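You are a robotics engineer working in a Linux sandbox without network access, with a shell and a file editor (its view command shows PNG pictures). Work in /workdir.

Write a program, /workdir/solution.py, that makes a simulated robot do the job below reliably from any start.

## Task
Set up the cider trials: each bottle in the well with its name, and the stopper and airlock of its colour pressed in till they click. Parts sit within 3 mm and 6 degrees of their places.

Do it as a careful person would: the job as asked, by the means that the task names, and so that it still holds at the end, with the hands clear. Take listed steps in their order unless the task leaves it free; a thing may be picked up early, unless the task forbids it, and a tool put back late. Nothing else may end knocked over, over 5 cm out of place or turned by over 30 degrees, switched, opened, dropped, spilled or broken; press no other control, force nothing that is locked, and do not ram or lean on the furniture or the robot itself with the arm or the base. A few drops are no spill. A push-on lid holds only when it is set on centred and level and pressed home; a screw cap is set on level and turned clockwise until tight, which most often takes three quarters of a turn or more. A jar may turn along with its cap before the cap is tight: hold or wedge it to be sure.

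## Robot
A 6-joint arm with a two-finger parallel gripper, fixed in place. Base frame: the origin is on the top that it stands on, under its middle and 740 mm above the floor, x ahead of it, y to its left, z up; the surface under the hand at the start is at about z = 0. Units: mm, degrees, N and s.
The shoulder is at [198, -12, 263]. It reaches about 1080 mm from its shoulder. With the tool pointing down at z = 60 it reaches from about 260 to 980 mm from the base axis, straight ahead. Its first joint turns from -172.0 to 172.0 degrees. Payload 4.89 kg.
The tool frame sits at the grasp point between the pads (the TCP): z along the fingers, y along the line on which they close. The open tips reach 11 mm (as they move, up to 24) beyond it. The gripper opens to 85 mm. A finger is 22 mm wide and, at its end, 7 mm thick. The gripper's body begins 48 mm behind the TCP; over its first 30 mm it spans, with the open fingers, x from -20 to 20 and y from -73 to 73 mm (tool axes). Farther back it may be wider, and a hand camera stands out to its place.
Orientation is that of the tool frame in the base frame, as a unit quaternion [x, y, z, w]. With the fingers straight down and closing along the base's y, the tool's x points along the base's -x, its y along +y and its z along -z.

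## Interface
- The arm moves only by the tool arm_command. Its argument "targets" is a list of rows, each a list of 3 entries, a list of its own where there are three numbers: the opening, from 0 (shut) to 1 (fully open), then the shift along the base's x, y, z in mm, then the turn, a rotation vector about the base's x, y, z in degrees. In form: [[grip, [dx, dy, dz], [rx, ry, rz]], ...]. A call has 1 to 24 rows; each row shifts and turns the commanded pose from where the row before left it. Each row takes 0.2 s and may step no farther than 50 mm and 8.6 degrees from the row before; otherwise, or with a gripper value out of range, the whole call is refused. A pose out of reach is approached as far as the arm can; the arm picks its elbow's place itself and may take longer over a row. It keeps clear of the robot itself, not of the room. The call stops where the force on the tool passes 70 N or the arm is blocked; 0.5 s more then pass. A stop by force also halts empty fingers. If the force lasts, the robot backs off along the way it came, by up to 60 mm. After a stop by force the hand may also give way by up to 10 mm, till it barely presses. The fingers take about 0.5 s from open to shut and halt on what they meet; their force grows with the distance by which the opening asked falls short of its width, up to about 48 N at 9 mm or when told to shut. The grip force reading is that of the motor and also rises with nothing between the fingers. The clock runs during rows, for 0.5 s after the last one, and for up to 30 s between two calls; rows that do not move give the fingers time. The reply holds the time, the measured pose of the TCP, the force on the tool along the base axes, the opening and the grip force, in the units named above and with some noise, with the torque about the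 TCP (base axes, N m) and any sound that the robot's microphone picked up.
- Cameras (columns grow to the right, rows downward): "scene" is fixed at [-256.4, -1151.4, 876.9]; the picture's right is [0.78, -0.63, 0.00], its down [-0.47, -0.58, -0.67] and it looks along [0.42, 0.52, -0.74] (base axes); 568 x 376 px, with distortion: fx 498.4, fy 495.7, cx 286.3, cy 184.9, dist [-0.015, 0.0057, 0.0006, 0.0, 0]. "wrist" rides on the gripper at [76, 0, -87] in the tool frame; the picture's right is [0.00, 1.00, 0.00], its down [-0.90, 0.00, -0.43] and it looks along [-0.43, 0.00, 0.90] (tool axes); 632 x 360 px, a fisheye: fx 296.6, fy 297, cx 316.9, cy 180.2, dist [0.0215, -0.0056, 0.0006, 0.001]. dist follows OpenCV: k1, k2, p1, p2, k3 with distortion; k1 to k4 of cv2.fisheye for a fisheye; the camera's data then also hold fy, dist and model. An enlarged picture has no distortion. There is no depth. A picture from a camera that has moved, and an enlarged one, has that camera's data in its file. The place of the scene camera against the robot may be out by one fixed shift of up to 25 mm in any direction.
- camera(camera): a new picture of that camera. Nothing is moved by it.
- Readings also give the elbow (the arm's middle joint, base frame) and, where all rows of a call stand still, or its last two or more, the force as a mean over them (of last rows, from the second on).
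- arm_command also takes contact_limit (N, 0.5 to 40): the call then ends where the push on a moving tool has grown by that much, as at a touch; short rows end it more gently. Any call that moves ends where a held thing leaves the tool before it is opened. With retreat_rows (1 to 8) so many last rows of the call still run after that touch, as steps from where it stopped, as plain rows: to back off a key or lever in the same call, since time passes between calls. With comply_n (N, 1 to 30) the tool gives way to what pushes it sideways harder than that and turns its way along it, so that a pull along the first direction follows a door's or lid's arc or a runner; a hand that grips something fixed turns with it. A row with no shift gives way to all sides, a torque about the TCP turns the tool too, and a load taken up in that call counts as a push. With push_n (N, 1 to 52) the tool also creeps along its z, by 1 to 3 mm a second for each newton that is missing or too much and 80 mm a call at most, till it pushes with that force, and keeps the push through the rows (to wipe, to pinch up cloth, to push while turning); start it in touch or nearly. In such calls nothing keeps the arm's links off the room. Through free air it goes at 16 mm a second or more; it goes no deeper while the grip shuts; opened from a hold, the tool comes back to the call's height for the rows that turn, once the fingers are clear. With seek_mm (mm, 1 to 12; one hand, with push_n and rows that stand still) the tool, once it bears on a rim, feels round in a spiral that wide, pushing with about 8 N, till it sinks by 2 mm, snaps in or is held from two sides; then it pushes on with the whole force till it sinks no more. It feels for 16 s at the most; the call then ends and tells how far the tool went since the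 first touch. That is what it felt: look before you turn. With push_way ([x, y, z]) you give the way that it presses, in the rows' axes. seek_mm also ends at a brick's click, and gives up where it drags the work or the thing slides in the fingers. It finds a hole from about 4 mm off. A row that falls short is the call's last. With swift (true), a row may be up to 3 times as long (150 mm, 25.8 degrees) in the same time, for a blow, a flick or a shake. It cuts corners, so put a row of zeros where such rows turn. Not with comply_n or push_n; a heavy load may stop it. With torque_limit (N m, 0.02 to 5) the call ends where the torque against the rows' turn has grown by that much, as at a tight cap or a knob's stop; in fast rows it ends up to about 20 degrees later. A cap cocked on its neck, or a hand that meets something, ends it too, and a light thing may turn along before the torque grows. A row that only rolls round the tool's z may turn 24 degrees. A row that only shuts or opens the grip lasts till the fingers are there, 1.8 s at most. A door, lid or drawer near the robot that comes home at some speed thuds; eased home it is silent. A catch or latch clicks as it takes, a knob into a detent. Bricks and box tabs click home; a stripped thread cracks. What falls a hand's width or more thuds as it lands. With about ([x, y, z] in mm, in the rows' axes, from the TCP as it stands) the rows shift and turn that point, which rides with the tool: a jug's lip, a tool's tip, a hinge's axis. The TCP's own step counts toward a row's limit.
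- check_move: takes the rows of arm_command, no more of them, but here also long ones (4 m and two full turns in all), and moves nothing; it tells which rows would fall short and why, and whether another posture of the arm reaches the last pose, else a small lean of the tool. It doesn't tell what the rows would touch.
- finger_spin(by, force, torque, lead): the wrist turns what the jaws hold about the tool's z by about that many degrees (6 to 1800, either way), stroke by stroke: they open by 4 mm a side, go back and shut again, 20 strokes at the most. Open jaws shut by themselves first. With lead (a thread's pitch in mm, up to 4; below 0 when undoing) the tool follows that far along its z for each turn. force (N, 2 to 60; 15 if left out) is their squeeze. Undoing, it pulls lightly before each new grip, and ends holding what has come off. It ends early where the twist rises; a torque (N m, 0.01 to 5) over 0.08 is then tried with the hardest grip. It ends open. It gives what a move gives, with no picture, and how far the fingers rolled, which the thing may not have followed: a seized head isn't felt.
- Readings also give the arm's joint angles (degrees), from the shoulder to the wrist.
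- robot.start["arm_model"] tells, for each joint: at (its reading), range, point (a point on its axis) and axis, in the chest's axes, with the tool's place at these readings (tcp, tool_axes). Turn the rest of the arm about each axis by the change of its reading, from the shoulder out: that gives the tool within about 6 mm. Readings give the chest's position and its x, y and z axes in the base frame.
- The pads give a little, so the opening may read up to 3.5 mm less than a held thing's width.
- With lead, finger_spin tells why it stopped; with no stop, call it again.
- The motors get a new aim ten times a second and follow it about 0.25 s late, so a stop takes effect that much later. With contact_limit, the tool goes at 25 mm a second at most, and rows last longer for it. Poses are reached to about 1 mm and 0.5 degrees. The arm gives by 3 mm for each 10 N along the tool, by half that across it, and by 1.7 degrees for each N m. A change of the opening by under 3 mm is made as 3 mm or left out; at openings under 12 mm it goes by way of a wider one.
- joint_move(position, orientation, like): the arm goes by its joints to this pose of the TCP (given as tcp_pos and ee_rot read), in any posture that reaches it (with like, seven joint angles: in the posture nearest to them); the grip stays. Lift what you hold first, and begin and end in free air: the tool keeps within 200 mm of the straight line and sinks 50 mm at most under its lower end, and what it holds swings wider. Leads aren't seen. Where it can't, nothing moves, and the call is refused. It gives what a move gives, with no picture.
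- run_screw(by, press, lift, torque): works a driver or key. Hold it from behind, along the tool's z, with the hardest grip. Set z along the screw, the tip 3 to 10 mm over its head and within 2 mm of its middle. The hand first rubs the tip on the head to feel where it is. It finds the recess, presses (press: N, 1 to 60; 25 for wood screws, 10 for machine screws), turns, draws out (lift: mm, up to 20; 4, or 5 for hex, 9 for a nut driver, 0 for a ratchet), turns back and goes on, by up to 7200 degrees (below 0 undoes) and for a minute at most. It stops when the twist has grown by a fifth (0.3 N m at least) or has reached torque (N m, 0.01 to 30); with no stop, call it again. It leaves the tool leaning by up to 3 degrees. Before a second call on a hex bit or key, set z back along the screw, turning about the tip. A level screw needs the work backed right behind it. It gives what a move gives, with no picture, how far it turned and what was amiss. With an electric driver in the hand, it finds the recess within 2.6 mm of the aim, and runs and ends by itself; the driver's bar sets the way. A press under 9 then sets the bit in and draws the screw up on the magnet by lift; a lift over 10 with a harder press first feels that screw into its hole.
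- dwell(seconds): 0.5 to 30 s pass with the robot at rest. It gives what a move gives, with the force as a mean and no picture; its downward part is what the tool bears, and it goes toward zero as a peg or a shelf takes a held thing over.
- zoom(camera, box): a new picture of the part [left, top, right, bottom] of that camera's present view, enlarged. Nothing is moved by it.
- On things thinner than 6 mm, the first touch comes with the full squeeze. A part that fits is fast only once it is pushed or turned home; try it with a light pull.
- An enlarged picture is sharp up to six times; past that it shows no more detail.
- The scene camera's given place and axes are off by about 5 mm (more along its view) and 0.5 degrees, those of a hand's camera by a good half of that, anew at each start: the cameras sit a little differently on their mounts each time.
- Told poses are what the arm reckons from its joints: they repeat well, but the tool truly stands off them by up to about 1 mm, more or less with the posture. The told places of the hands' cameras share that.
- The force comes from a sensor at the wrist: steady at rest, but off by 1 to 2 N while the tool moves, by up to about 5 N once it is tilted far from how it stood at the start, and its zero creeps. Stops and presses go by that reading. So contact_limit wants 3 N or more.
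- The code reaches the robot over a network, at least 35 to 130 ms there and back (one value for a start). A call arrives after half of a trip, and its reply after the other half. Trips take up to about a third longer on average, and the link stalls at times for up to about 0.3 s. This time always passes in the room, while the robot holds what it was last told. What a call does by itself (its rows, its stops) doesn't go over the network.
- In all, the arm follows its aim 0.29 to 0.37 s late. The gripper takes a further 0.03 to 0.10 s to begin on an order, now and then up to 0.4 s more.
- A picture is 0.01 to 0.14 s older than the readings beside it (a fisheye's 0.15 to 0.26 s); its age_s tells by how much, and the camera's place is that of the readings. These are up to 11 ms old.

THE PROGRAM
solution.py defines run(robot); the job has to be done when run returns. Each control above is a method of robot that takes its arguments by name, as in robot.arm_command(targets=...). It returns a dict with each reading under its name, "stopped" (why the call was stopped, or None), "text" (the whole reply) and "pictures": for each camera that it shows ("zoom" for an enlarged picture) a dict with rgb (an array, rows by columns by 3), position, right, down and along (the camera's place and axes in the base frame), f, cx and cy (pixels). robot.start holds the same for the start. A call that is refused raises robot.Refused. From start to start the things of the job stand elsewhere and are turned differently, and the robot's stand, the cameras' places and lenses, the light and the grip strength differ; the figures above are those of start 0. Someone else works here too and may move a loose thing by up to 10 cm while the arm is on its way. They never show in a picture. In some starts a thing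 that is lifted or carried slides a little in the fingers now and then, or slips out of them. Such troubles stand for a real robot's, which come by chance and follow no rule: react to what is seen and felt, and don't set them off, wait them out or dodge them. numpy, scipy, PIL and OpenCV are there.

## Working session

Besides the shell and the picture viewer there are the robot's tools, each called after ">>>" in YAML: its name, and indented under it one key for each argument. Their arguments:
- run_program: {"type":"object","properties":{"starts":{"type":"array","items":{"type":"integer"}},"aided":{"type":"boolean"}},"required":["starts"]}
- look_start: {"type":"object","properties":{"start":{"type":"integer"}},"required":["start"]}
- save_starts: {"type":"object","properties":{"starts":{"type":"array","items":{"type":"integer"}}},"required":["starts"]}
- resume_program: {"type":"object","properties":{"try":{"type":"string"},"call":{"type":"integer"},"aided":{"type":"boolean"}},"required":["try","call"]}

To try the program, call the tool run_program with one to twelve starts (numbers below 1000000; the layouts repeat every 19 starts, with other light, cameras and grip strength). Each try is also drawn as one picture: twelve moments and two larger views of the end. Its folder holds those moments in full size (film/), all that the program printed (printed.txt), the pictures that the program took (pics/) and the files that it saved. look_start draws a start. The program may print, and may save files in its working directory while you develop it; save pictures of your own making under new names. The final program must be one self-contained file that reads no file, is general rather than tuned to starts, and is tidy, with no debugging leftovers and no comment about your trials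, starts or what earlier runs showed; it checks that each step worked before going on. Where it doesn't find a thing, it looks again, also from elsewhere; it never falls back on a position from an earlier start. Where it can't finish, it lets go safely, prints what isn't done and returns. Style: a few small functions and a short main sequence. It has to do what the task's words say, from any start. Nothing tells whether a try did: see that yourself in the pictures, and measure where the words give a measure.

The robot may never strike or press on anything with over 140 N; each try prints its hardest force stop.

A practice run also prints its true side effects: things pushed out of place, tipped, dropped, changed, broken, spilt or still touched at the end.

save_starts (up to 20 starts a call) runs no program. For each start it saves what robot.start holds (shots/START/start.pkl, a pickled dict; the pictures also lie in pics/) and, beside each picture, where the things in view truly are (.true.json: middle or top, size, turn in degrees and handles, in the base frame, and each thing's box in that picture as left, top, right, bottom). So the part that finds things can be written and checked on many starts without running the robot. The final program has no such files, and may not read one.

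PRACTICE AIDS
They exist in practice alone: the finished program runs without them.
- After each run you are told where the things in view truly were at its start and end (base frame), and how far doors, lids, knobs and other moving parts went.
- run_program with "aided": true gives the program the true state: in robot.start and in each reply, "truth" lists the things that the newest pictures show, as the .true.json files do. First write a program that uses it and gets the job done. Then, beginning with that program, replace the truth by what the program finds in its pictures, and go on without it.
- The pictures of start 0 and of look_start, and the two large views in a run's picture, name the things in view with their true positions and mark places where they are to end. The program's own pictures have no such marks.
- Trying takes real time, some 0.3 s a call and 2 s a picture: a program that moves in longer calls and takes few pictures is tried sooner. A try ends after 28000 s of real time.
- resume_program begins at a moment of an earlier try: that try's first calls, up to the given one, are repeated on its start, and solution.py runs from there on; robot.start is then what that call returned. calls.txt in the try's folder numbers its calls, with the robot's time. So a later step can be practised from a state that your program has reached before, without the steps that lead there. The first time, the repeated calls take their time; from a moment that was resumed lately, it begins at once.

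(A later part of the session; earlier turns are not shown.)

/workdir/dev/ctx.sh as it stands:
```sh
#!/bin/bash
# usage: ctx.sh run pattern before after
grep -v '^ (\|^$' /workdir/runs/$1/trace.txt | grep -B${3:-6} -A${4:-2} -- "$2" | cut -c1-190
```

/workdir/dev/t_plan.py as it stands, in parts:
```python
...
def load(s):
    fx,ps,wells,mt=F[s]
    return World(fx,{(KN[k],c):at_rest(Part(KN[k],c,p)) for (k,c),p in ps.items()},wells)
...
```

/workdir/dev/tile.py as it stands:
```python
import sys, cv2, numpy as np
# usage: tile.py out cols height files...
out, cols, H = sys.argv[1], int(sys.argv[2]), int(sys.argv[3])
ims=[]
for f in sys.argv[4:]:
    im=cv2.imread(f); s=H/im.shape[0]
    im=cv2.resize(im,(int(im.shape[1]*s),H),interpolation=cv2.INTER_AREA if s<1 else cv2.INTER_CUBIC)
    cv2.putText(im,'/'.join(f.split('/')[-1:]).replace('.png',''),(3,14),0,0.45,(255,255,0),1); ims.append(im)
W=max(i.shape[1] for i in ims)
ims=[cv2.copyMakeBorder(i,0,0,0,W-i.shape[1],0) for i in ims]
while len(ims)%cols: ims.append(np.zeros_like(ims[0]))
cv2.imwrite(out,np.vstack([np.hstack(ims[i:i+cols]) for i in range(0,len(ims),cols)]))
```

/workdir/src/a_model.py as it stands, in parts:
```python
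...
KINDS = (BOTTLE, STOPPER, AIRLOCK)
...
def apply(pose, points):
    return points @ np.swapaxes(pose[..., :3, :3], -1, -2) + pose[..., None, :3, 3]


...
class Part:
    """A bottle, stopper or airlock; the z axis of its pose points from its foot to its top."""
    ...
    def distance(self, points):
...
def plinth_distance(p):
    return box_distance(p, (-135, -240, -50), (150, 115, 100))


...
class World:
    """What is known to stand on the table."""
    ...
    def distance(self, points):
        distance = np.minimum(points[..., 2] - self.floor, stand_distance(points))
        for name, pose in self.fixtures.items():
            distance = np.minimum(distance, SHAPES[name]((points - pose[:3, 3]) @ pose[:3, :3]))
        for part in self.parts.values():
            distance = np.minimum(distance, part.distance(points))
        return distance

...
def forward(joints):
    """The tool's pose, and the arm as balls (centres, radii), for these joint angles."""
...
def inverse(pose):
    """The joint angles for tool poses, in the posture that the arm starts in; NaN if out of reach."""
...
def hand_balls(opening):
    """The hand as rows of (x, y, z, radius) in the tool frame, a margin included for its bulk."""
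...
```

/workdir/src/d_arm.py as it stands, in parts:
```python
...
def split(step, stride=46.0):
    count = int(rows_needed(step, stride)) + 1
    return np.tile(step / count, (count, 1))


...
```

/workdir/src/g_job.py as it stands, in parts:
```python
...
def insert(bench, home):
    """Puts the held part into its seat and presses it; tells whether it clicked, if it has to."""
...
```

```bash
cd /workdir && cat src/d_arm.py src/e_plan.py src/f_look.py
```

```text
# ---------------------------------------------------------------- driving the arm and its camera

STILL = np.zeros((1, 6))
AIM = 20.0      # what is looked at lies this far above the camera's axis, clear of the fingers


def difference(start, end):
    """The shift and the turn that lead from one pose to the other."""
    turn = Rotation.from_matrix(end[..., :3, :3] @ np.swapaxes(start[..., :3, :3], -1, -2))
    return np.concatenate([end[..., :3, 3] - start[..., :3, 3], turn.as_rotvec(degrees=True)], -1)


def rows_needed(steps, stride=46.0):
    return np.maximum(np.linalg.norm(steps[..., :3], axis=-1) / stride, np.linalg.norm(steps[..., 3:], axis=-1) / 8)


def split(step, stride=46.0):
    count = int(rows_needed(step, stride)) + 1
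    return np.tile(step / count, (count, 1))


class Arm:
    """The arm with its hand camera, and what they last reported."""

    def __init__(self, robot):
        self.robot, self.opening, self.clicks = robot, FULL_OPENING, 0
        self.lens = robot.camera(camera="wrist")["pictures"]["wrist"]
        self.note(robot.start)

    def note(self, reply):
        self.pose = shifted(turned(Rotation.from_quat(reply["ee_rot"]).as_rotvec(degrees=True)), reply["tcp_pos"])
        self.joints = np.delete(reply["joint angles"], 2)
        self.force = np.array(reply.get("mean force", reply["contact_force"]))
        self.width, self.grip = reply["gripper_width"], reply["grasp_force"]
        self.blocked = "blocked" in str(reply.get("stopped"))
        self.clicks += "snap" in str(reply.get("heard"))

    def send(self, steps, **options):
        """Runs the steps; tells whether they ran to their end."""
        rows = [[self.opening / FULL_OPENING, step[:3].tolist(), step[3:].tolist()] for step in steps]
        for first in range(0, len(rows), 24):
            reply = self.robot.arm_command(targets=rows[first:first + 24], **options)
            self.note(reply)
            if reply["stopped"] or "out of reach" in reply["text"]:
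                return False
        return True

    def rest(self, rows=3):
        self.send(np.repeat(STILL, rows, 0))

    def set_jaws(self, opening):
        self.opening = float(np.clip(opening, 0, FULL_OPENING))
        self.rest()

    def move(self, pose, stride=46.0, **options):
        """Goes straight to the pose; tells whether it got there."""
        return self.send(np.vstack([split(difference(self.pose, pose), stride), STILL]), **options)

    def settle(self, pose):
        """Goes straight to a pose in free air and trims what is left."""
        for _ in range(3):
            if not self.move(pose, 25):
                raise Trouble("the hand was stopped")
            if np.abs(difference(self.pose, pose)).max() < 0.5:
                return

    def follow(self, route):
        poses = [self.pose]
        for start, end in zip(route, route[1:]):
            fine = forward(np.linspace(start, end, 21))[0]
            count = int(np.ceil(20 * rows_needed(difference(fine[:-1], fine[1:])).max() - 0.01))
            poses += list(forward(np.linspace(start, end, count + 1))[0][1:])
        steps = [split(difference(a, b), 49) for a, b in zip(poses, poses[1:])]
        if not self.send(np.vstack(steps + [STILL])):
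            if self.blocked:
                reached = np.argmin(rows_needed(difference(self.pose, np.array(poses))))
                self.move(poses[max(reached - 1, 0)], 20)
            raise Trouble("the arm was stopped on its way")

    def picture(self, point, radius):
        """An enlarged picture of the hand camera that shows a ball round the point."""
        camera = self.pose @ CAMERA
        x, y, z = (point - camera[:3, 3]) @ camera[:3, :3]
        off_axis = np.arctan2(np.hypot(x, y), z) * unit(np.array([x, y]))
        middle = np.array([self.lens["cx"], self.lens["cy"]]) + self.lens["f"] * off_axis
        half = max(self.lens["f"] * np.arctan(radius / np.linalg.norm((x, y, z))), 40)
        size = np.array(self.lens["rgb"].shape[1::-1])
        box = np.r_[np.clip(middle - half, 0, size - 40), np.clip(middle + half, 40, size)]
        picture = self.robot.zoom(camera="wrist", box=[int(edge) for edge in box])["pictures"]["zoom"]
        return {**picture, "fingers": [apply(self.pose, hull) for hull in finger_hulls(self.width)]}


def vantage_points(world, joints, points, distance, wanted=UP, right=None, apart=()):
    """Postures, best first, from which the camera sees the points from about the wanted direction."""
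    centre = points.mean(0)
    leans = grid(*[np.arange(-60, 61, 10)] * 2)
    directions = unit(np.column_stack([np.tan(np.radians(leans)), np.ones(len(leans))]))
    eyes = centre + distance * directions
    cost = angle(directions, wanted) + 120 * world.hides(points, eyes[:, None]).mean(1)
    for eye in apart:
        cost += 4 * np.maximum(32 - angle(directions, eye - centre), 0)
    rights = heading(np.arange(0.0, 360, 20))
    cameras = frame(eyes[:, None], -directions[:, None], rights) @ turned((-AIM, 0, 0))
    postures = inverse(cameras @ np.linalg.inv(CAMERA))
    cost = cost[:, None] + 0.1 * np.abs(postures - joints).max(-1) + (0 if right is None else 0.4 * angle(rights, right))
    best = np.argsort(cost, axis=None)[:np.isfinite(cost).sum()][:900]
    postures, eyes = postures.reshape(-1, 6)[best], eyes[best // len(rights)]
    _, balls, radii = forward(postures)
    sight = np.linspace(eyes, centre, 12, axis=1)[:, 1:, None]
    unblocked = (np.linalg.norm(sight - balls[:, None], axis=-1) - radii).min((1, 2)) > 35
    return postures[unblocked & (clearance(replace(world, floor=CRUISE_HEIGHT), postures, FULL_OPENING) > 26)]


# ---------------------------------------------------------------- choosing a grasp

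ROLLS = turned(np.outer(np.arange(0, 360, 15), UP))
BACK_OFF, HOVER, SHOVE = 55.0, 30.0, 85.0
EASY = 45.0     # a transfer that costs no more than this is good enough


@dataclass(frozen=True, eq=False)
class Grasp:
    """Where the hand is when it takes a part or lets go of it, and how wide it opens there."""
    cost: float
    tool: np.ndarray
    width: float
    opening: float


@lru_cache
def grips(kind, hold):
    """Batches, best first, of tool poses in the part's frame that pinch this stretch of it, with their costs."""
    radius, low, high = hold
    tip = tip_reach(2 * radius)
    lean, height, depth = grid(np.arange(-180, 180, 10), np.linspace(low - 3, high + 3, 7), (4, 7, 11)).T
    along = heading(lean)[:, (1, 2, 0)] * (1, 1, -1)
    tools = frame(np.outer(height, UP) + (depth - tip)[:, None] * along, along, np.cross((0, 1, 0), along))
    x, _, z = np.moveaxis(apply(np.linalg.inv(tools), np.outer(np.arange(low, high), UP)), -1, 0)
    contact = ramp(np.minimum.reduce([11 - abs(x), tip - z, z - tip + 37]), 0, 7).sum(1)
    sweep = grid(np.arange(-13, 14, 2), [radius + 0.3], tip - np.arange(-2, 60, 2), [0])
    balls = np.vstack([sweep, hand_balls(2 * radius + 0.6)])
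    gaps = Part(kind, "", np.eye(4)).distance(apply(tools, balls[:, :3])) - balls[:, 3]
    end_on = ramp(angle((tools @ CAMERA)[:, :3, 3], UP) - 12 * (kind is AIRLOCK), 30, 12)
    seat_out_of_sight = (lean > 55) | (lean < -95)
    cost = 50 / np.clip(contact, 1, 15) + 8 * end_on + 3 * seat_out_of_sight + (kind is BOTTLE) * 0.3 * abs(lean)
    order = [index for index in np.argsort(cost) if contact[index] > 2.5 and gaps[index].min() > 0]
    return [(tools[batch], cost[batch]) for batch in np.array_split(order, len(order) // 120 + 1)]


def crowding(world, tools, shifts, opening, least):
    """A cost for each tool pose that grows as the gaps on its way shrink, infinite if one is below the least."""
    gaps = np.array([clearance(world, inverse(shifted(tools, shift)), opening) for shift in shifts])
    return np.where(gaps.min(0) > least, np.sum(16 / np.maximum(gaps, 1) + 8 * np.maximum(1 - gaps, 0), 0), np.inf)


def access(world, part, in_part, width, least=1.2):
    """For each grip the best grasp round the part's axis, with room to open, to back off and to lift."""
    world = world.changed(drop=[part])
    tools = part.pose @ ROLLS @ in_part[:, None]
    joints = inverse(tools)
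    cost = (0.08 * angle(tools[..., :3, 2], -UP) + 6 * ramp(joints[..., 2], 40, 8)
            + 6 * ramp(abs(joints[..., 4] - 80), 35, 60) + 3 * ramp(abs(joints[..., 5]), 140, 170))
    cost = np.where(np.isnan(cost), np.inf, cost)
    for lifts in ([0], [25, part.kind.entry + HOVER + 15]):
        live = np.isfinite(cost)
        cost[live] += crowding(world, tools[live], np.outer(lifts, UP), width, least)
    live = np.isfinite(cost) & (cost <= np.sort(cost)[:, 7:8])
    backs = np.multiply.outer((0, -20, -BACK_OFF), tools[live][:, :3, 2])
    plays, extra = np.array([16, 10, 6]), np.full((3, *cost.shape), np.inf)
    extra[:, live] = [60 / play + crowding(world, tools[live], backs, width + play, least) for play in plays]
    cost += extra.min(0)
    return [Grasp(cost[best], tools[best], width, width + plays[extra.argmin(0)[best]])
            for best in enumerate(cost.argmin(1))]


def best_transfer(world, part, targets):
    """The best grasp for taking the part to one of the targets: (cost, grasp, target)."""
    best = np.inf, None, None
    for hold in part.kind.holds:
        if best[0] < EASY or abs(hold[1] * np.hypot(*part.axis[:2])) > 45:
            continue
        for in_part, costs in grips(part.kind, hold):
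            picks = access(world, part, in_part, 2 * hold[0]) if costs[0] + 12 < best[0] else []
            usable = [index for index, pick in enumerate(picks) if costs[index] + pick.cost + 5 < best[0]]
            for target in targets if usable else ():
                for index, place in zip(usable, access(world, target, in_part[usable], 2 * hold[0])):
                    if costs[index] + picks[index].cost + place.cost < best[0]:
                        best = costs[index] + picks[index].cost + place.cost, picks[index], target
    return best


def spare_places(world, part):
    """Ways to set the part down on the two clearest patches of table that the arm reaches with ease."""
    others = replace(world.changed(drop=[part]), floor=-np.inf)
    spots = apply(world.fixtures["rack"], grid(np.arange(-300, 381, 20), np.arange(-220, 141, 20), [20]))
    away = (spots - SHOULDER)[:, :2]
    marks = (np.minimum(others.distance(spots), 110) - 0.15 * np.maximum(abs(np.hypot(*away.T) - 600) - 80, 0)
             - 0.3 * np.maximum(-away[:, 0], 0) - 0.03 * np.linalg.norm(spots - part.centre, axis=1))
    first = spots[np.argmax(marks)]
    second = spots[np.argmax(marks - 100 * (np.linalg.norm(spots - first, axis=1) < 150))]
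    upright = [(part.kind.half_length, UP)]
    lying = [(part.kind.rings[:, 1].max(), heading(yaw)) for yaw in np.arange(0.0, 360, 90)]
    stances = {BOTTLE: upright, STOPPER: upright + lying, AIRLOCK: lying}[part.kind]
    return [part.at(frame((*spot[:2], height), axis)) for spot in (first, second) for height, axis in stances]


def best_shove(world, part):
    """Where the shut fingertips come down beside a part, and the way that they push it into the open."""
    others, surface = world.changed(drop=[part]), part.surface()
    things = replace(others, floor=-np.inf)
    leans = unit(np.vstack([-UP, circle(0.3, -UP, 8), circle(0.7, -UP, 8)]))
    hands = (frame(-TIP * leans, leans)[:, None] @ ROLLS[::2]).reshape(-1, 4, 4)
    best = np.inf, None, None
    for way in circle(SHOVE, 0, 16):
        room = [things.distance(surface + share * way).min() for share in (0, 0.25, 0.5, 0.75, 1)]
        overhead = things.distance((part.centre + way + 100 * UP)[None])[0]
        gain = min(room[-1], 50) + 0.5 * min(overhead, 120) - 5 * (min(room[0], 5) - min(*room, 5))
        behind = ((surface - part.centre) @ unit(way)).min() - 15
        tools = shifted(hands, np.r_[part.centre[:2], surface[:, 2].min() + 10] + behind * unit(way))
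        cost = (crowding(world, tools, [0 * UP, 25 * UP, BACK_OFF * UP], 0, 1.2) - gain
                + crowding(others, tools, [way / 3, way * 2 / 3, way, way + BACK_OFF * UP], 0, 1.2))
        best = min(best, (cost.min(), tools[cost.argmin()], way), key=lambda shove: shove[0])
    if best[0] == np.inf:
        raise Trouble("the fingers can't get at it")
    return best[1:]


# ---------------------------------------------------------------- keeping track of the table

SURVEY = ((-280, 0.2), (-130, -0.35), (20, 0.2), (170, -0.35), (320, 0.2))      # place along the rack, lean
RACK_LOOKS = (((0.45, 0), 90), ((0, -0.45), 180), ((-0.45, 0), 270), ((0, 0.2), 0))     # lean, turn
MOUNT_SPREAD = (3, 3, 4, 0.5, 0.5, 0.5)
SURE = {BOTTLE: 0.42, STOPPER: 0.55, AIRLOCK: 0.5}      # least mark of a part that is seen from near by


class Bench:
    """The arm, and what it knows of the table."""

    def __init__(self, robot):
        self.arm, self.world = Arm(robot), World({}, {}, {})
        self.wood, self.mount, self.surveys = None, np.eye(4), 0
        self.held, self.held_width = None, 0.0      # the part in the fingers, in the tool's frame
        self.done, self.tries = set(), Counter()

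    def note(self, part):
        self.world = self.world.changed(add=[part])
        return part

    def loose_parts(self):
        return [part for key, part in self.world.parts.items() if key not in self.done]

    def in_hand(self):
        return self.held.at(self.arm.pose @ self.held.pose)

    def go(self, postures):
        """Goes to the first of the postures to which there is a free way."""
        for joints in postures[:6]:
            route = find_route(self.world, self.arm.joints, joints, self.arm.width, self.held)
            if route is not None:
                return self.arm.follow(route)
        raise Trouble("there is no free way for the arm")

    def view(self, point, radius):
        return View(self.arm.picture(point, radius), self.wood, self.mount)

    def face(self, points, distance, unhidden=(), **wishes):
        self.go(vantage_points(self.world.changed(drop=unhidden), self.arm.joints, points, distance, **wishes))


def sweep(bench):
    """Wide pictures along the table, each time from other directions."""
    rack, pictures, turn = bench.world.fixtures["rack"], [], bench.surveys
    for x, lean in SURVEY:
        spot = apply(rack, np.array([[x, 0, 40.0]]))
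        wanted = rack[:3, :3] @ (-x / 1500 + (0, 0.25, -0.25)[turn % 3], lean if turn % 2 == 0 else -0.15 - lean, 1)
        bench.face(spot, 560, wanted=wanted, right=-rack[:3, 0])
        pictures.append(bench.arm.picture(spot[0], 450))
    bench.surveys += 1
    bench.wood = wood_tone(np.vstack([picture["rgb"].reshape(-1, 3) for picture in pictures]))
    return [View(picture, bench.wood, bench.mount) for picture in pictures]


def measure_rack(bench, wide):
    """Measures the rack from all sides, and with it how the camera sits on its mount."""
    rack, close = bench.world.fixtures["rack"], []
    plates = apply(rack, grid(WELLS, [-30], [RACK_TOP]))
    for lean, turn in RACK_LOOKS:
        bench.face(plates, 340, wanted=rack[:3, :3] @ (*lean, 1), right=rack[:3, :3] @ heading(turn))
        close.append(bench.view(plates[1], 165))
    rack, _ = fit_fixture("rack", rack, close, bench.world, mount_spread=MOUNT_SPREAD)
    rack, support = fit_fixture("rack", rack, close + wide, bench.world, 6, mount_spread=MOUNT_SPREAD)
    if support < 0.6:
        raise Trouble("the rack was not made out")
    bench.world.fixtures["rack"], bench.mount = rack, close[0].mount


def find_fixtures(bench, views):
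    for name, span, step, reach in (("leaflet", 500, 20, 20), ("board", 420, 10, 10)):
        pose, _ = find_fixture(name, views, bench.world.fixtures["rack"][:3, 3], span, step)
        pose, support = fit_fixture(name, pose, views, bench.world, reach)
        if support > 0.25:
            bench.world.fixtures[name] = pose


def find_parts(bench, views):
    for kind, colour in itertools.product(SEARCH_ORDER, COLOURS):
        if (kind, colour) not in bench.done:
            part, mark = find_part(kind, colour, views, bench.world, bench.world.fixtures["rack"][:3, 3], 520)
            bench.world = bench.world.changed(drop=[Part(kind, colour, None)])
            if mark > SURE[kind] - 0.15:
                bench.note(part)


def survey(bench):
    """Finds everything anew that is not home yet."""
    views = sweep(bench)
    find_fixtures(bench, views)
    find_parts(bench, views)


def find_rack(bench):
    """Finds the rack with the scene camera, then with the hand camera; gives the wide pictures."""
    scene = View(bench.arm.robot.camera(camera="scene")["pictures"]["scene"])
    axis = scene.told[:3, 2]
    rack, _ = find_fixture("rack", [scene], scene.eye - axis * scene.eye[2] / axis[2], 400, 14)
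    bench.world = World({"rack": rack, "leaflet": find_fixture("leaflet", [scene], rack[:3, 3], 500, 20)[0]}, {}, {})
    views = sweep(bench)
    rack, _ = find_fixture("rack", views, rack[:3, 3], 150 * bench.surveys, 12)
    bench.world = World({**bench.world.fixtures, "rack": rack}, {}, well_colours(views, rack))
    find_fixtures(bench, views)
    measure_rack(bench, views)
    return views


def first_survey(bench):
    for _ in range(3):
        try:
            views = find_rack(bench)
        except Trouble as trouble:
            print(f"Looking again: {trouble}")
        else:
            find_fixtures(bench, views)
            return find_parts(bench, views)
    raise Trouble("the rack was not found")


def has_moved(part, view, world):
    """Whether the picture shows the part's known place, and the part isn't there."""
    points = part.surface()
    if np.mean(view.shows(points) & ~world.changed(drop=[part]).hides(points, view.eye)) < 0.8:
        return False
    return fit_part(part, [view], world, (3, 3, 2, 4, 4, 4), 4)[1] < 0.22


def look_closely(bench, part):
    """Measures a part from two sides: (the part if it is still there, whether things round it have moved)."""
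    views, eyes = [], [part.centre + part.axis] * (part.kind is BOTTLE)
    for _ in range(2):
        bench.face(part.surface()[::3], 290 + part.kind.half_length / 2, [part], apart=eyes)
        views.append(bench.view(part.centre, part.kind.half_length + 45))
        eyes.append(views[-1].eye)
    around = bench.view(part.centre, 260)
    found, mark = find_part(part.kind, part.colour, views, bench.world, part.centre, 35)
    if mark < SURE[part.kind]:
        return None, True
    bench.note(found)
    return found, any(has_moved(other, around, bench.world) for other in bench.loose_parts() if other is not found)


def locate(bench, kind, colour):
    """The part as it lies now; the whole table is searched again if it or a neighbour has gone."""
    for attempt in range(3):
        if (kind, colour) in bench.world.parts:
            part, unsettled = look_closely(bench, bench.world.parts[kind, colour])
            if part is not None and (attempt or not unsettled):
                return part
        survey(bench)
    raise Trouble("it was not found")
```

```bash
cd /workdir && export PYTHONPATH=dev:$PYTHONPATH OPENBLAS_NUM_THREADS=1 && cat dev/dumps.py; ls runs/019_start1/film; cat runs/019_start1/printed.txt; cat > /tmp/a.py <<'E'
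import sys; sys.path.insert(0,'/workdir')
import pickle,numpy as np
exec(''.join(open(f'/workdir/src/{n}.py').read() for n in 'a_model b_vision c_fit d_arm e_plan f_look g_job'.split()))
np.set_printoptions(precision=1,suppress=True,linewidth=200)
d=pickle.load(open('/workdir/runs/019_start1/d279_sight.pkl','rb'))
K={k.name:k for k in KINDS}
parts={(K[a],b):Part(K[a],b,p) for a,b,p in d['parts']}
W=World(d['fixtures'],parts,d['wells'])
for n,p in d['fixtures'].items(): print(n,p[:3,3],np.degrees(np.arctan2(p[1,0],p[0,0])))
tool=d['tool'].copy(); print(tool)
for pos in (tool[:3,3],(368.6,-455.9,34.8),(368,-454.3,80.3)):
    t=tool.copy(); t[:3,3]=pos
    q=inverse(t); print('q',q)
    T,c,r=forward(q)
    hb=hand_balls(47); H=apply(T,hb[:,:3])
    for i,(a,b) in enumerate(zip(c,r)): 
        print(i,a,b,'world',(W.distance(a[None])-b).round(1),'plinth',(plinth_distance(a[None])-b).round(1),'hand',(np.linalg.norm(H-a,axis=1)-hb[:,3]-b).min().round(1), 'cam',np.linalg.norm(H[0]-a).round(1))
E
python3 /tmp/a.py
```

```text
from lib import *
KN={k.name:k for k in KINDS}
def P_(t): return Part(KN[t[0]],t[1],t[2]) if t is not None else None
class FakeArm: pass
def load_dump(f):
    d=pickle.load(open(f,'rb')); pic=dict(d['pic']); pic['rgb']=cv2.imdecode(pic['rgb'],1)
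    b=Bench.__new__(Bench); b.arm=FakeArm(); b.arm.pose=d['tool']; b.arm.width=d['width']; b.wood=d['wood']; b.mount=d['mount']
    b.world=World(d['fixtures'],{p.key:p for p in map(P_,d['parts'])},d['wells']); b.held=P_(d['held']); b.done=set()
    v=View(pic,b.wood,b.mount); b.view=lambda *a:v
    return b,v,d
def terr(p,d):
    t=d['truth'].get(NAMES.get(str(p),str(p))); return (p.centre-t['centre'],t['tilt']) if t else (np.zeros(3)*np.nan,-1)
def over(v,parts): 
    im=v.rgb.copy()
    for p in parts:
        for _,Q,_ in part_outline(p,p.pose,v): dots(im,v,Q[v.shows(Q)],(0,255,255))
    return im
00_0s.png
01_19s.png
02_66s.png
03_90s.png
04_115s.png
05_151s.png
06_180s.png
07_225s.png
08_285s.png
09_364s.png
10_455s.png
11_547s.png
yellow stopper: it didn't come up with the hand
calls 306 clock 546.9 cpu 90
rack [ 253.8 -500.9    0.3] -90.02730974880153
leaflet [ 430.5 -730.9    1.4] -88.32329628541336
board [ 233.9 -766.2   -1.6] -90.03541627198113
[[  -0.4    0.9   -0.2  379.5]
 [   0.7    0.4    0.6 -488. ]
 [   0.6    0.1   -0.8   73.9]
 [   0.     0.     0.     1. ]]
q [-70.4  48.7  75.3  84.3  89.1  -9.7]
0 [ 184.4 -329.3  521.4] 42.0 world [230.4] plinth [390.1] hand 333.3 cam 403.3
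1 [ 195.2 -359.9  499.5] 42.0 world [255.7] plinth [377.5] hand 298.9 cam 368.9
2 [ 206.1 -390.5  477.5] 42.0 world [229.7] plinth [368.3] hand 265.7 cam 335.7
3 [ 217.  -421.1  455.6] 42.0 world [198.] plinth [362.6] hand 233.9 cam 303.9
4 [ 227.9 -451.7  433.7] 42.0 world [168.4] plinth [360.8] hand 204.0 cam 274.0
5 [ 238.7 -482.4  411.7] 42.0 world [141.7] plinth [362.7] hand 176.7 cam 246.7
6 [ 249.6 -513.   389.8] 42.0 world [118.9] plinth [368.4] hand 153.0 cam 223.0
7 [ 260.5 -543.6  367.8] 42.0 world [101.4] plinth [377.7] hand 134.2 cam 204.2
8 [ 271.4 -574.2  345.9] 42.0 world [76.6] plinth [390.3] hand 116.7 cam 191.6
9 [ 282.2 -604.8  324. ] 42.0 world [56.3] plinth [406.] hand 93.9 cam 186.5
10 [ 181.  -296.   543.3] 60.0 world [194.3] plinth [387.9] hand 348.4 cam 436.4
11 [ 242.3 -274.2  543.3] 60.0 world [242.] plinth [394.1] hand 337.0 cam 425.0
12 [ 303.5 -252.5  543.3] 60.0 world [182.2] plinth [409.3] hand 335.5 cam 423.5
13 [ 280.9 -209.7  501.3] 56.0 world [220.4] plinth [366.1] hand 337.8 cam 421.8
14 [ 264.9 -164.5  459.2] 56.0 world [252.4] plinth [321.2] hand 346.0 cam 430.0
15 [ 248.8 -119.4  417.2] 56.0 world [244.4] plinth [276.2] hand 363.3 cam 447.3
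16 [ 264.3 -611.2  324. ] 46.0 world [50.6] plinth [402.3] hand 103.9 cam 198.8
17 [ 336.9 -585.4  324. ] 44.0 world [73.1] plinth [408.1] hand 56.4 cam 157.3
18 [ 397.3 -549.3  335.5] 48.0 world [118.3] plinth [412.7] hand 48.9 cam 150.3
19 [ 413.5 -595.   295.2] 44.0 world [97.8] plinth [439.3] hand 6.6 cam 147.9
20 [ 431.2 -645.8  274. ] 48.0 world [69.5] plinth [475.5] hand 3.0 cam 182.5
21 [ 418.7 -607.5  225.5] 44.0 world [61.7] plinth [428.3] hand -56.0 cam 129.3
q [-70.4  48.4  83.3  92.   89.1  -9.6]
0 [ 182.9 -324.5  519.3] 42.0 world [226.8] plinth [387.] hand 349.9 cam 419.9
1 [ 192.7 -352.1  493.3] 42.0 world [249.4] plinth [369.2] hand 315.1 cam 385.1
2 [ 202.6 -379.7  467.2] 42.0 world [224.7] plinth [354.4] hand 281.2 cam 351.2
3 [ 212.4 -407.3  441.2] 42.0 world [189.3] plinth [343.1] hand 248.6 cam 318.6
4 [ 222.2 -434.8  415.1] 42.0 world [155.1] plinth [335.5] hand 217.6 cam 287.6
5 [ 232.  -462.4  389.1] 42.0 world [122.5] plinth [331.9] hand 188.8 cam 258.8
6 [ 241.8 -490.   363. ] 42.0 world [92.5] plinth [332.4] hand 163.1 cam 233.1
7 [ 251.7 -517.6  337. ] 42.0 world [66.6] plinth [336.9] hand 141.5 cam 211.5
8 [ 261.5 -545.2  310.9] 42.0 world [47.] plinth [345.4] hand 118.8 cam 195.5
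9 [ 271.3 -572.8  284.9] 42.0 world [22.5] plinth [357.6] hand 93.9 cam 186.6
10 [ 180.6 -294.2  545.4] 60.0 world [193.1] plinth [389.7] hand 365.5 cam 453.5
11 [ 241.9 -272.4  545.4] 60.0 world [242.] plinth [395.9] hand 354.6 cam 442.6
12 [ 303.1 -250.6  545.4] 60.0 world [182.1] plinth [411.1] hand 353.1 cam 441.1
13 [ 280.5 -208.1  503. ] 56.0 world [220.2] plinth [367.7] hand 347.6 cam 431.6
14 [ 264.6 -163.2  460.7] 56.0 world [252.] plinth [322.4] hand 347.7 cam 431.7
15 [ 248.6 -118.3  418.3] 56.0 world [244.4] plinth [277.2] hand 357.1 cam 441.1
16 [ 253.4 -579.2  284.9] 46.0 world [17.7] plinth [353.9] hand 103.9 cam 198.9
17 [ 325.9 -553.4  284.9] 44.0 world [39.5] plinth [360.2] hand 56.4 cam 157.4
18 [ 386.3 -517.2  296.4] 48.0 world [79.6] plinth [365.8] hand 48.9 cam 150.3
19 [ 402.6 -562.9  256.1] 44.0 world [76.] plinth [394.6] hand 6.6 cam 147.9
20 [ 420.3 -613.7  234.9] 48.0 world [60.6] plinth [432.5] hand 3.0 cam 182.5
21 [ 407.8 -575.4  186.4] 44.0 world [52.8] plinth [387.8] hand -56.0 cam 129.3
q [-70.4  44.3  83.   87.5  89.1  -9.6]
0 [ 176.5 -306.5  543.7] 42.0 world [212.7] plinth [407.4] hand 340.3 cam 410.3
1 [ 187.  -335.9  520. ] 42.0 world [236.] plinth [390.4] hand 305.8 cam 375.8
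2 [ 197.4 -365.3  496.3] 42.0 world [257.5] plinth [376.3] hand 272.3 cam 342.3
3 [ 207.9 -394.7  472.6] 42.0 world [223.4] plinth [365.6] hand 240.1 cam 310.1
4 [ 218.4 -424.1  448.9] 42.0 world [190.6] plinth [358.4] hand 209.8 cam 279.8
5 [ 228.8 -453.6  425.2] 42.0 world [159.7] plinth [355.] hand 181.9 cam 251.9
6 [ 239.3 -483.   401.5] 42.0 world [131.4] plinth [355.4] hand 157.3 cam 227.3
7 [ 249.8 -512.4  377.8] 42.0 world [106.9] plinth [359.6] hand 137.3 cam 207.3
8 [ 260.2 -541.8  354.1] 42.0 world [87.6] plinth [367.6] hand 117.7 cam 193.3
9 [ 270.7 -571.2  330.4] 42.0 world [61.5] plinth [379.1] hand 93.9 cam 186.6
10 [ 173.6 -274.4  567.4] 60.0 world [179.] plinth [409.3] hand 355.6 cam 443.6
11 [ 234.8 -252.6  567.4] 60.0 world [231.1] plinth [415.2] hand 344.5 cam 432.5
12 [ 296.  -230.8  567.4] 60.0 world [185.1] plinth [429.7] hand 342.9 cam 430.9
13 [ 274.5 -191.2  521.7] 56.0 world [219.9] plinth [383.8] hand 337.2 cam 421.2
14 [ 259.6 -149.3  476.1] 56.0 world [249.9] plinth [335.7] hand 337.3 cam 421.3
15 [ 244.7 -107.4  430.4] 56.0 world [242.6] plinth [287.7] hand 346.9 cam 430.9
16 [ 252.8 -577.6  330.4] 46.0 world [55.9] plinth [375.4] hand 103.9 cam 198.9
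17 [ 325.3 -551.8  330.4] 44.0 world [77.9] plinth [381.5] hand 56.4 cam 157.4
18 [ 385.7 -515.6  341.9] 48.0 world [111.9] plinth [387.9] hand 48.9 cam 150.3
19 [ 402.  -561.3  301.6] 44.0 world [100.6] plinth [411.4] hand 6.6 cam 147.9
20 [ 419.7 -612.1  280.4] 48.0 world [81.9] plinth [445.7] hand 3.0 cam 182.5
21 [ 407.2 -573.8  231.9] 44.0 world [69.2] plinth [397.6] hand -56.0 cam 129.3
```

View /workdir/runs/019_start1/film.png

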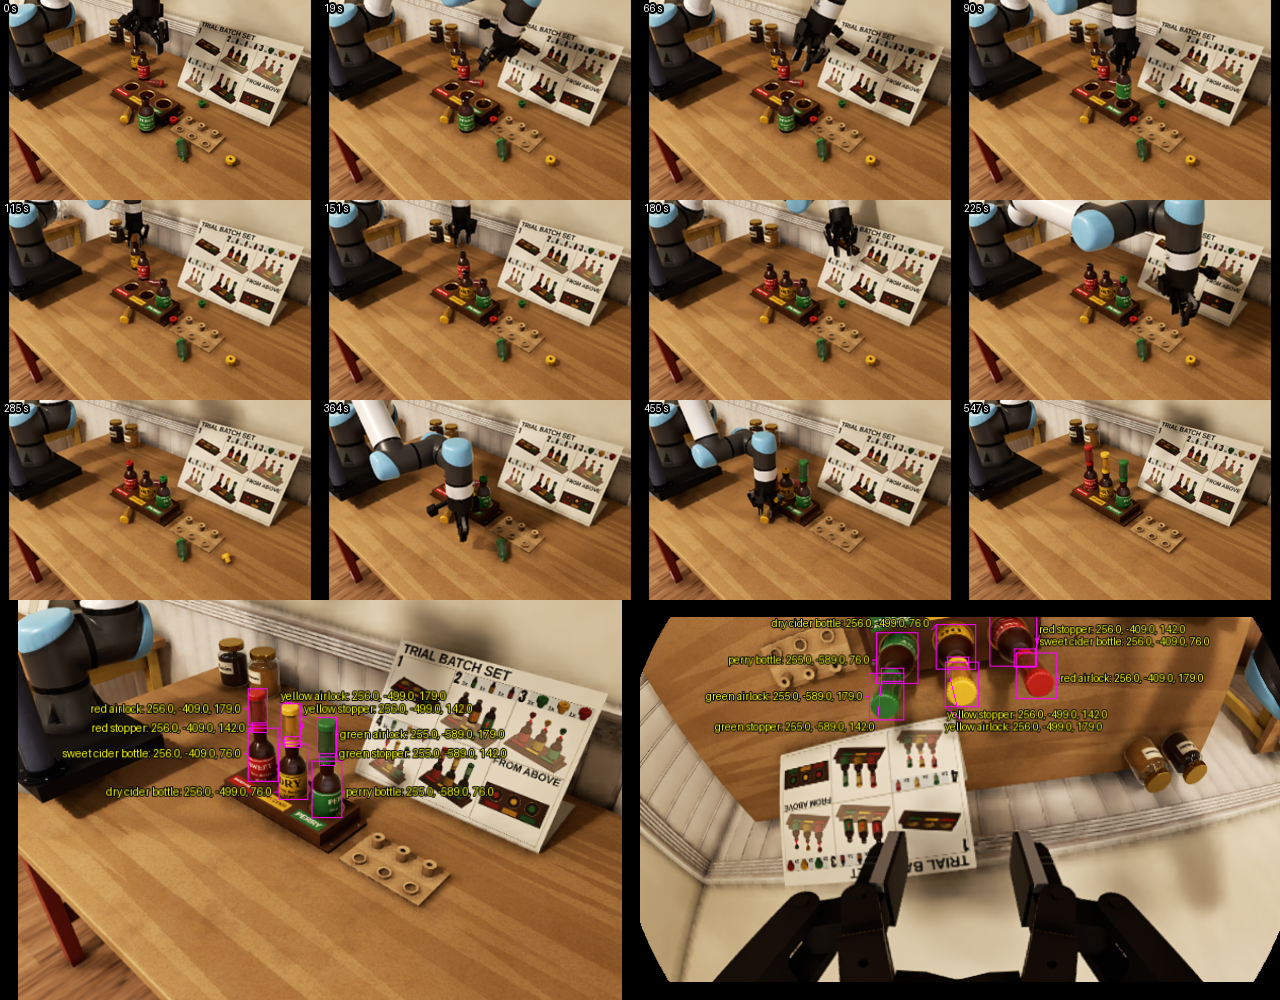

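```bash
cd /workdir && export PYTHONPATH=dev:$PYTHONPATH OPENBLAS_NUM_THREADS=1 && cat dev/lib.py; ls dev; python3 - <<'E'
import pickle,numpy as np
np.set_printoptions(precision=1,suppress=True,linewidth=200)
s=pickle.load(open('/workdir/shots/1/start.pkl','rb'))
print(s['arm_model']); print(s['text'][:1500] if 'text' in s else s.keys())
E
python3 dev/tile.py /tmp/t.png 2 560 runs/019_start1/film/07_225s.png runs/019_start1/film/09_364s.png runs/019_start1/film/10_455s.png runs/019_start1/film/06_180s.png
```

```text
import sys,pickle,json,glob,time,os
src=''.join(open(f).read() for f in sorted(glob.glob('/workdir/src/[a-z]_*.py')))
exec(compile(src,'solution_all','exec'))
np.set_printoptions(precision=2,suppress=True,linewidth=200)
S=[s for s in range(19) if s!=11]
def truth(s):
    T={}
    for cam in ['scene','wrist']:
        for t in json.load(open(f'/workdir/shots/{s}/pics/000_{cam}.true.json'))['things']: T[t['name']]=t
    return T
NAMES={'red bottle':'sweet cider bottle','yellow bottle':'dry cider bottle','green bottle':'perry bottle'}
def dots(im,view,P,col,r=1):
    for u in view.project(P): cv2.circle(im,(int(u[0]*16),int(u[1]*16)),r*16,col,-1,cv2.LINE_AA,4)
def mosaic(ims,cols,out='/workdir/dev/t.png',H=None):
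    if H: ims=[cv2.resize(i,(i.shape[1]*H//i.shape[0],H),interpolation=cv2.INTER_AREA) for i in ims]
    h=max(i.shape[0] for i in ims); w=max(i.shape[1] for i in ims)
    ims=[cv2.copyMakeBorder(i,0,h-i.shape[0],0,w-i.shape[1],0) for i in ims]
    while len(ims)%cols: ims.append(np.zeros_like(ims[0]))
    cv2.imwrite(out,np.vstack([np.hstack(ims[i:i+cols]) for i in range(0,len(ims),cols)])[:,:,::-1])
from functools import partial
def data(s): return pickle.load(open(glob.glob(f'/workdir/runs/01[123]_start{s}/views.pkl')[0],'rb'))
def true_part(kind,c,T):
    n=f'{c} {kind.name}'; t=T[NAMES.get(n,n)]; tl=np.radians(t['tilt'])
    return Part(kind,c,frame(np.array(t['centre']),-np.sin(tl)*heading(t['yaw'])+np.cos(tl)*UP))
def draw(view,stretches,col=(0,255,255),im=None):
    im=view.rgb.copy() if im is None else im
    for _,p,n in stretches: dots(im,view,p,col)
    return im
def yaw_of(T): return np.degrees(np.arctan2(T[1,0],T[0,0]))
base.py
c1.py
c2.py
calib.pkl
collect.py
ctx.sh
dumps.py
e1.py
e2.py
e3.py
e4.py
e5.py
e6.py
found.pkl
lib.py
m1.py
m2.py
m3.py
m_scene0.png
m_scene1.png
m_scene2.png
m_wrist0.png
m_wrist1.png
m_wrist2.png
mk.sh
mont.py
probe.py
rackrows.npy
rect.py
sub.py
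summ.py
t.png
t2.png
t_aim.py
t_board.py
t_cal.py
t_col.py
t_dbg.py
t_find.py
t_fit.py
t_held.py
t_jar.py
t_kin.py
t_mask.py
t_mc.py
t_mc2.py
t_plan.py
t_probe.py
t_rack.py
t_route.py
t_scene.py
t_shelf.py
t_show.py
t_spread.py
t_squash.py
t_sv.py
t_wall.py
t_wide.py
tile.py
trace.py
{'at': [-92.68, 17.12, 0.0, 90.29, 107.42, 90.01, -92.67], 'range': [[-170.0, 170.0], [-95.0, 112.0], [0.0, 0.0], [2.0, 164.0], [-66.0, 273.0], [-170.0, 170.0], [-175.0, 175.0]], 'point': [[60.0, 0.0, 0.0], [197.8, -6.4, 0.0], [197.8, -6.4, 0.0], [61.1, -125.3, 406.2], [43.7, -498.9, 288.9], [170.5, -504.9, 288.9], [165.8, -604.8, 188.9]], 'axis': [[0.0, 0.0, 1.0], [0.9989, -0.0467, 0.0], [0.0, 0.0, 0.0], [0.9989, -0.0467, 0.0], [-0.9989, 0.0467, 0.0], [0.0467, 0.9989, -0.0001], [-0.0002, -0.0001, -1.0]], 'slides': [False, False, False, False, False, False, False], 'tcp': [165.8, -604.8, 46.8], 'tool_axes': [[-1.0, 0.0001, 0.0002], [0.0001, 1.0, -0.0001], [-0.0002, -0.0001, -1.0]]}
clock: 0.0
tcp_pos: [165.8, -604.8, 309.7]
ee_rot: [0.0, 1.0, 0.0, 0.0]
contact_force: [0.0, 0.0, 0.0]
wrist_torque: [0.0, 0.0, 0.0]
gripper_width: 85.2
grasp_force: 0.1
joint angles: [-92.7, 17.1, 0.0, 90.3, 107.4, 90.0, -92.7]
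elbow: [61.0, -125.2, 669.0]
chest position: [-0.0, 0.0, 262.9]
chest axes: [[1.0, 0.0, 0.0], [0.0, 1.0, 0.0], [0.0, 0.0, 1.0]]
```

View /tmp/t.png

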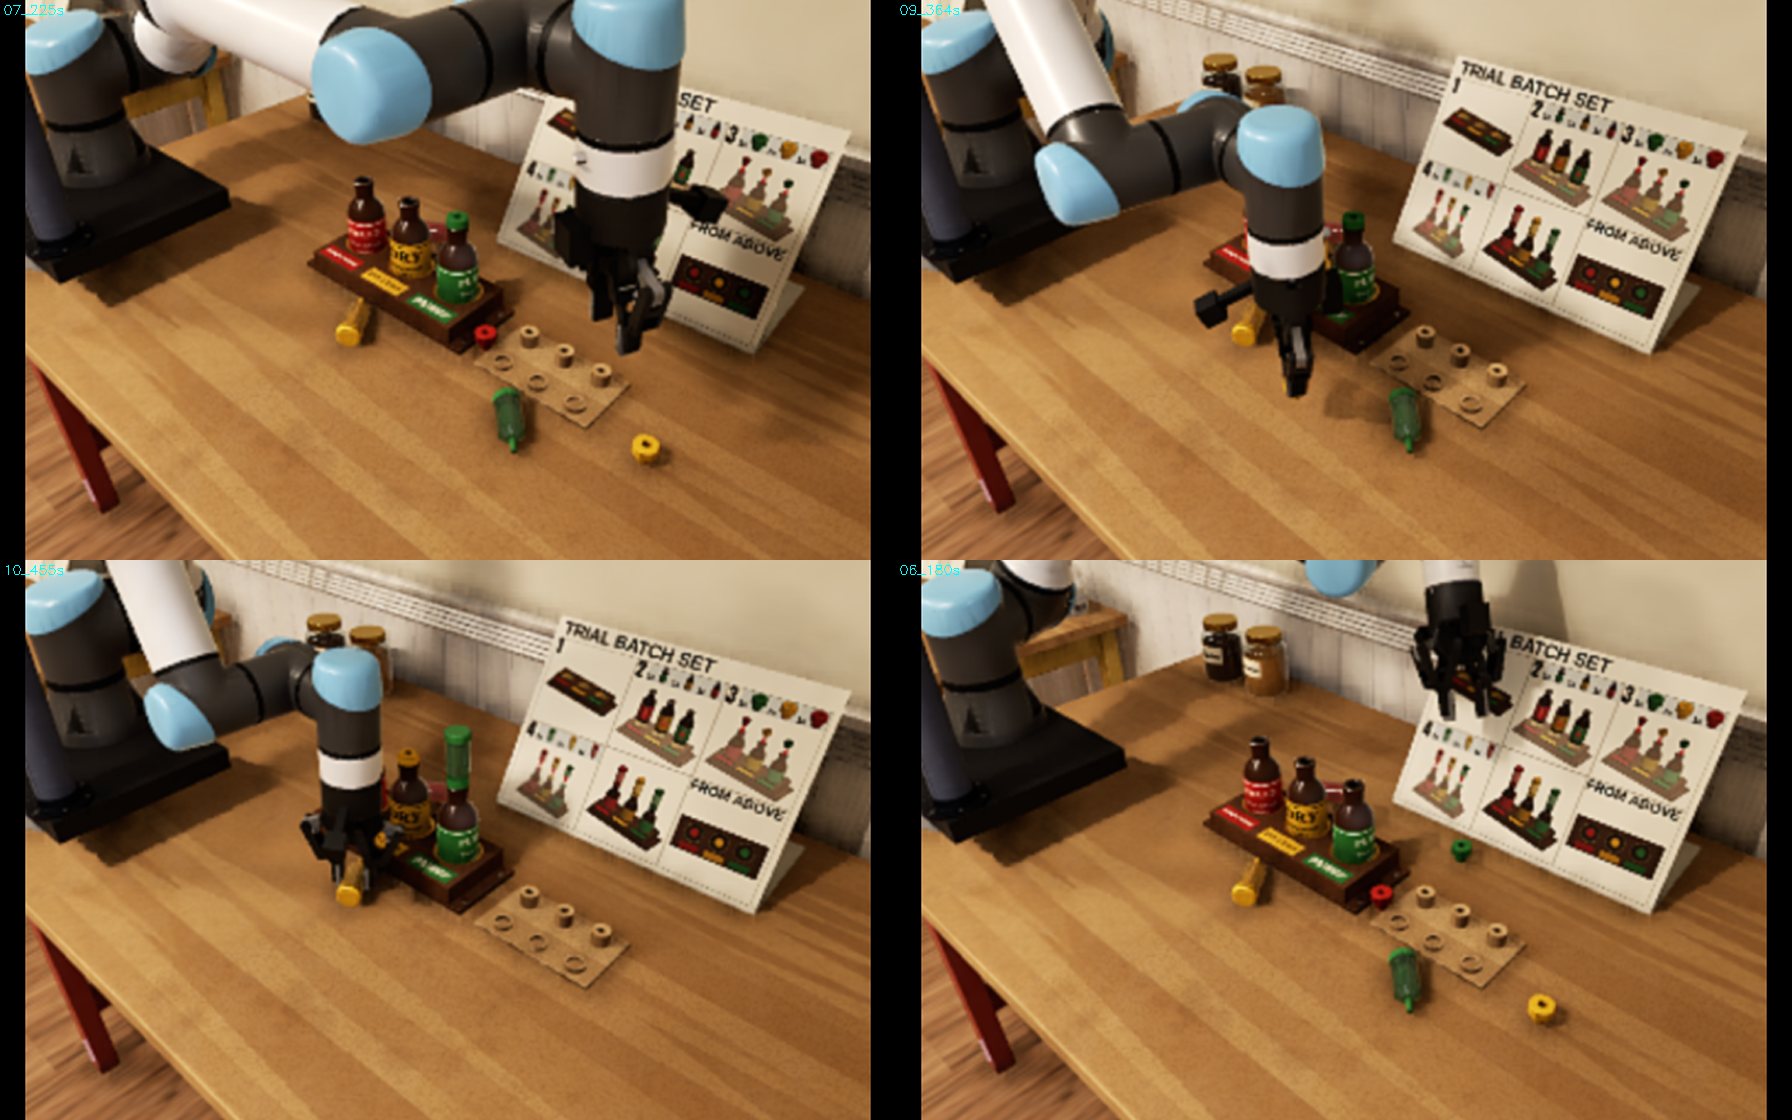

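```bash
cd /workdir && dev/ctx.sh 019_start17 'TROUBLE' 8 8; echo ======; dev/ctx.sh 019_start12 'TROUBLE' 8 10
```

```text
[129 238s] enter True left[ 0.  -0.4 -0.7] F[ 0.3 -0.4 -2.3] 
[131 241s] insert True 
[132 241s] sight_part yellow stopper moved[-1.3 -0.4  0.5] sup0.88 err[-1.1  1.3  0.4] tilt0/0 
[132 241s] install yellow stopper done=True
[137 246s] find_part red stopper 0.91 err[-1.   2.5  0. ] tilt0/0 
[137 246s] best_transfer red stopper c31 w28+16 phi0 tilt0 
[140 255s] sight_part red stopper moved[-0.2 -0.8  0.4] sup0.89 err[-1.2  1.7  0.4] tilt0/0 
[142 259s]     cmd {'contact_limit': 8.0} [803.2, -379.6, 40.1] F [-0.4, 0.0, 0.1] w 44.5 0.1   
[145 264s] pick TROUBLE the fingers didn't get hold of it
[145 264s] install TROUBLE the fingers didn't get hold of it
[145 264s] let_go  
[150 268s] find_part red stopper 0.00 
[160 282s] find_part red airlock 0.77 err[-0.2  2.6  0.9] tilt90/89 
[160 282s] find_part yellow airlock 0.63 err[ 1.   2.8 -0. ] tilt88/89 
[160 282s] find_part green airlock 0.64 err[0.3 3.  0.3] tilt87/89 
[160 282s] find_part red stopper 0.74 err[-0.4  2.3  0.4] tilt64/65 
[160 282s] survey  (11.2s)
[165 297s] find_part red stopper 0.90 err[-0.7  2.4  0.5] tilt63/65 
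--
[232 410s] sight_part green airlock moved[0.9 3.4 0.2] sup0.81 err[-0.2  4.3 -0.2] tilt0/0 
[232 410s] install green airlock done=True
[237 418s] find_part yellow airlock 0.86 err[0.  3.1 0.1] tilt89/89 
[237 418s] best_transfer yellow airlock c36 w31+16 phi-90 tilt4 
[240 425s] sight_part yellow airlock moved[-0.2 -1.2  0.6] sup0.92 err[-0.1  1.8  0.7] tilt89/89 
[242 430s]     cmd {'contact_limit': 8.0} [736.1, -622.3, 36.4] F [0.4, -0.6, 0.2] w 47.3 0.1   
[244 433s] pick w32.0 g34.2 F[ 0.1 -0.5 -0.5] 
[245 435s]     cmd {} [676.4, -546.7, 137.7] F [0.6, -0.4, 0.8] w 22.9 0.0  stopped in row 6: the held thing left the tool 
[245 435s] hover TROUBLE the arm was stopped on its way
[245 435s] insert TROUBLE the arm was stopped on its way
[245 435s] install TROUBLE the arm was stopped on its way
[245 435s] let_go  
[250 442s] find_part red airlock 0.90 err[-0.9  2.6  0.5] tilt89/89 
[250 442s] best_transfer red airlock c33 w31+16 phi-90 tilt11 
[254 456s] sight_part red airlock moved[-0.2 -0.8 -0.7] sup0.88 err[-1.1  1.8 -0.2] tilt90/89 
[256 460s]     cmd {'contact_limit': 8.0} [682.2, -184.0, 35.7] F [0.2, -0.5, 0.4] w 47.6 0.0   
[258 463s] pick w31.7 g34.1 F[ 0.7 -0.6 -0.4] 
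[260 472s] hover c15 
[261 472s]   held [-1.3 -1.2  2.3  0.  -2.9  0.1] sup0.91 w31.7 g34.0  err[-0.7  0.8  0.5] tilt3/3
======
[202 323s] sight_part green airlock moved[0.4 1.4 0.3] sup0.79 err[ 1.1  0.3 -0.3] tilt0/0 
[202 323s] install green airlock done=True
[207 330s] find_part yellow airlock 0.87 err[ 1.1 -0.2  0.1] tilt88/89 
[207 330s] best_transfer yellow airlock c29 w31+16 phi-90 tilt2 
[210 338s] sight_part yellow airlock moved[-0.1 -0.1  0.3] sup0.93 err[ 1.  -0.3  0.4] tilt89/89 
[212 342s]     cmd {'contact_limit': 8.0} [61.2, -756.1, 36.5] F [-0.5, 0.4, 1.0] w 47.2 0.0   
[214 346s] pick w31.6 g43.9 F[-1.2 -0.1  0.1] 
[215 350s]     cmd {} [-83.6, -733.7, 228.6] F [0.2, 0.9, -0.9] w 20.4 0.0 thud stopped in row 15: the held thing left the tool 
[215 350s] hover TROUBLE the arm was stopped on its way
[215 350s] insert TROUBLE the arm was stopped on its way
[215 350s] install TROUBLE the arm was stopped on its way
[215 350s] let_go  
[220 357s] find_part red airlock 0.89 err[1.7 0.1 0.3] tilt89/89 
[220 357s] best_transfer red airlock c31 w31+16 phi-90 tilt12 
[224 368s] sight_part red airlock moved[-0.2  0.2  0.1] sup0.92 err[1.5 0.3 0.4] tilt89/89 
[226 372s]     cmd {'contact_limit': 8.0} [326.1, -576.5, 37.0] F [-0.8, 0.7, 1.2] w 47.6 0.1   
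[228 375s] pick w31.6 g43.6 F[-1.6 -0.5  0. ] 
[230 382s] hover c15 
[231 382s]   held [-2.1  0.9  0.3 -0.   0.4 -0.1] sup0.88 w31.6 g43.7  err[ 0.6 -0.5  0.7] tilt1/0
[231 382s] measure_seat [0.9 1.  0. ] sup0.77 
[235 388s]     cmd {'contact_limit': 8.0} [142.9, -475.4, 197.9] F [2.1, -0.5, 2.0] w 31.6 43.6  stopped in row 2: TOUCH 
```

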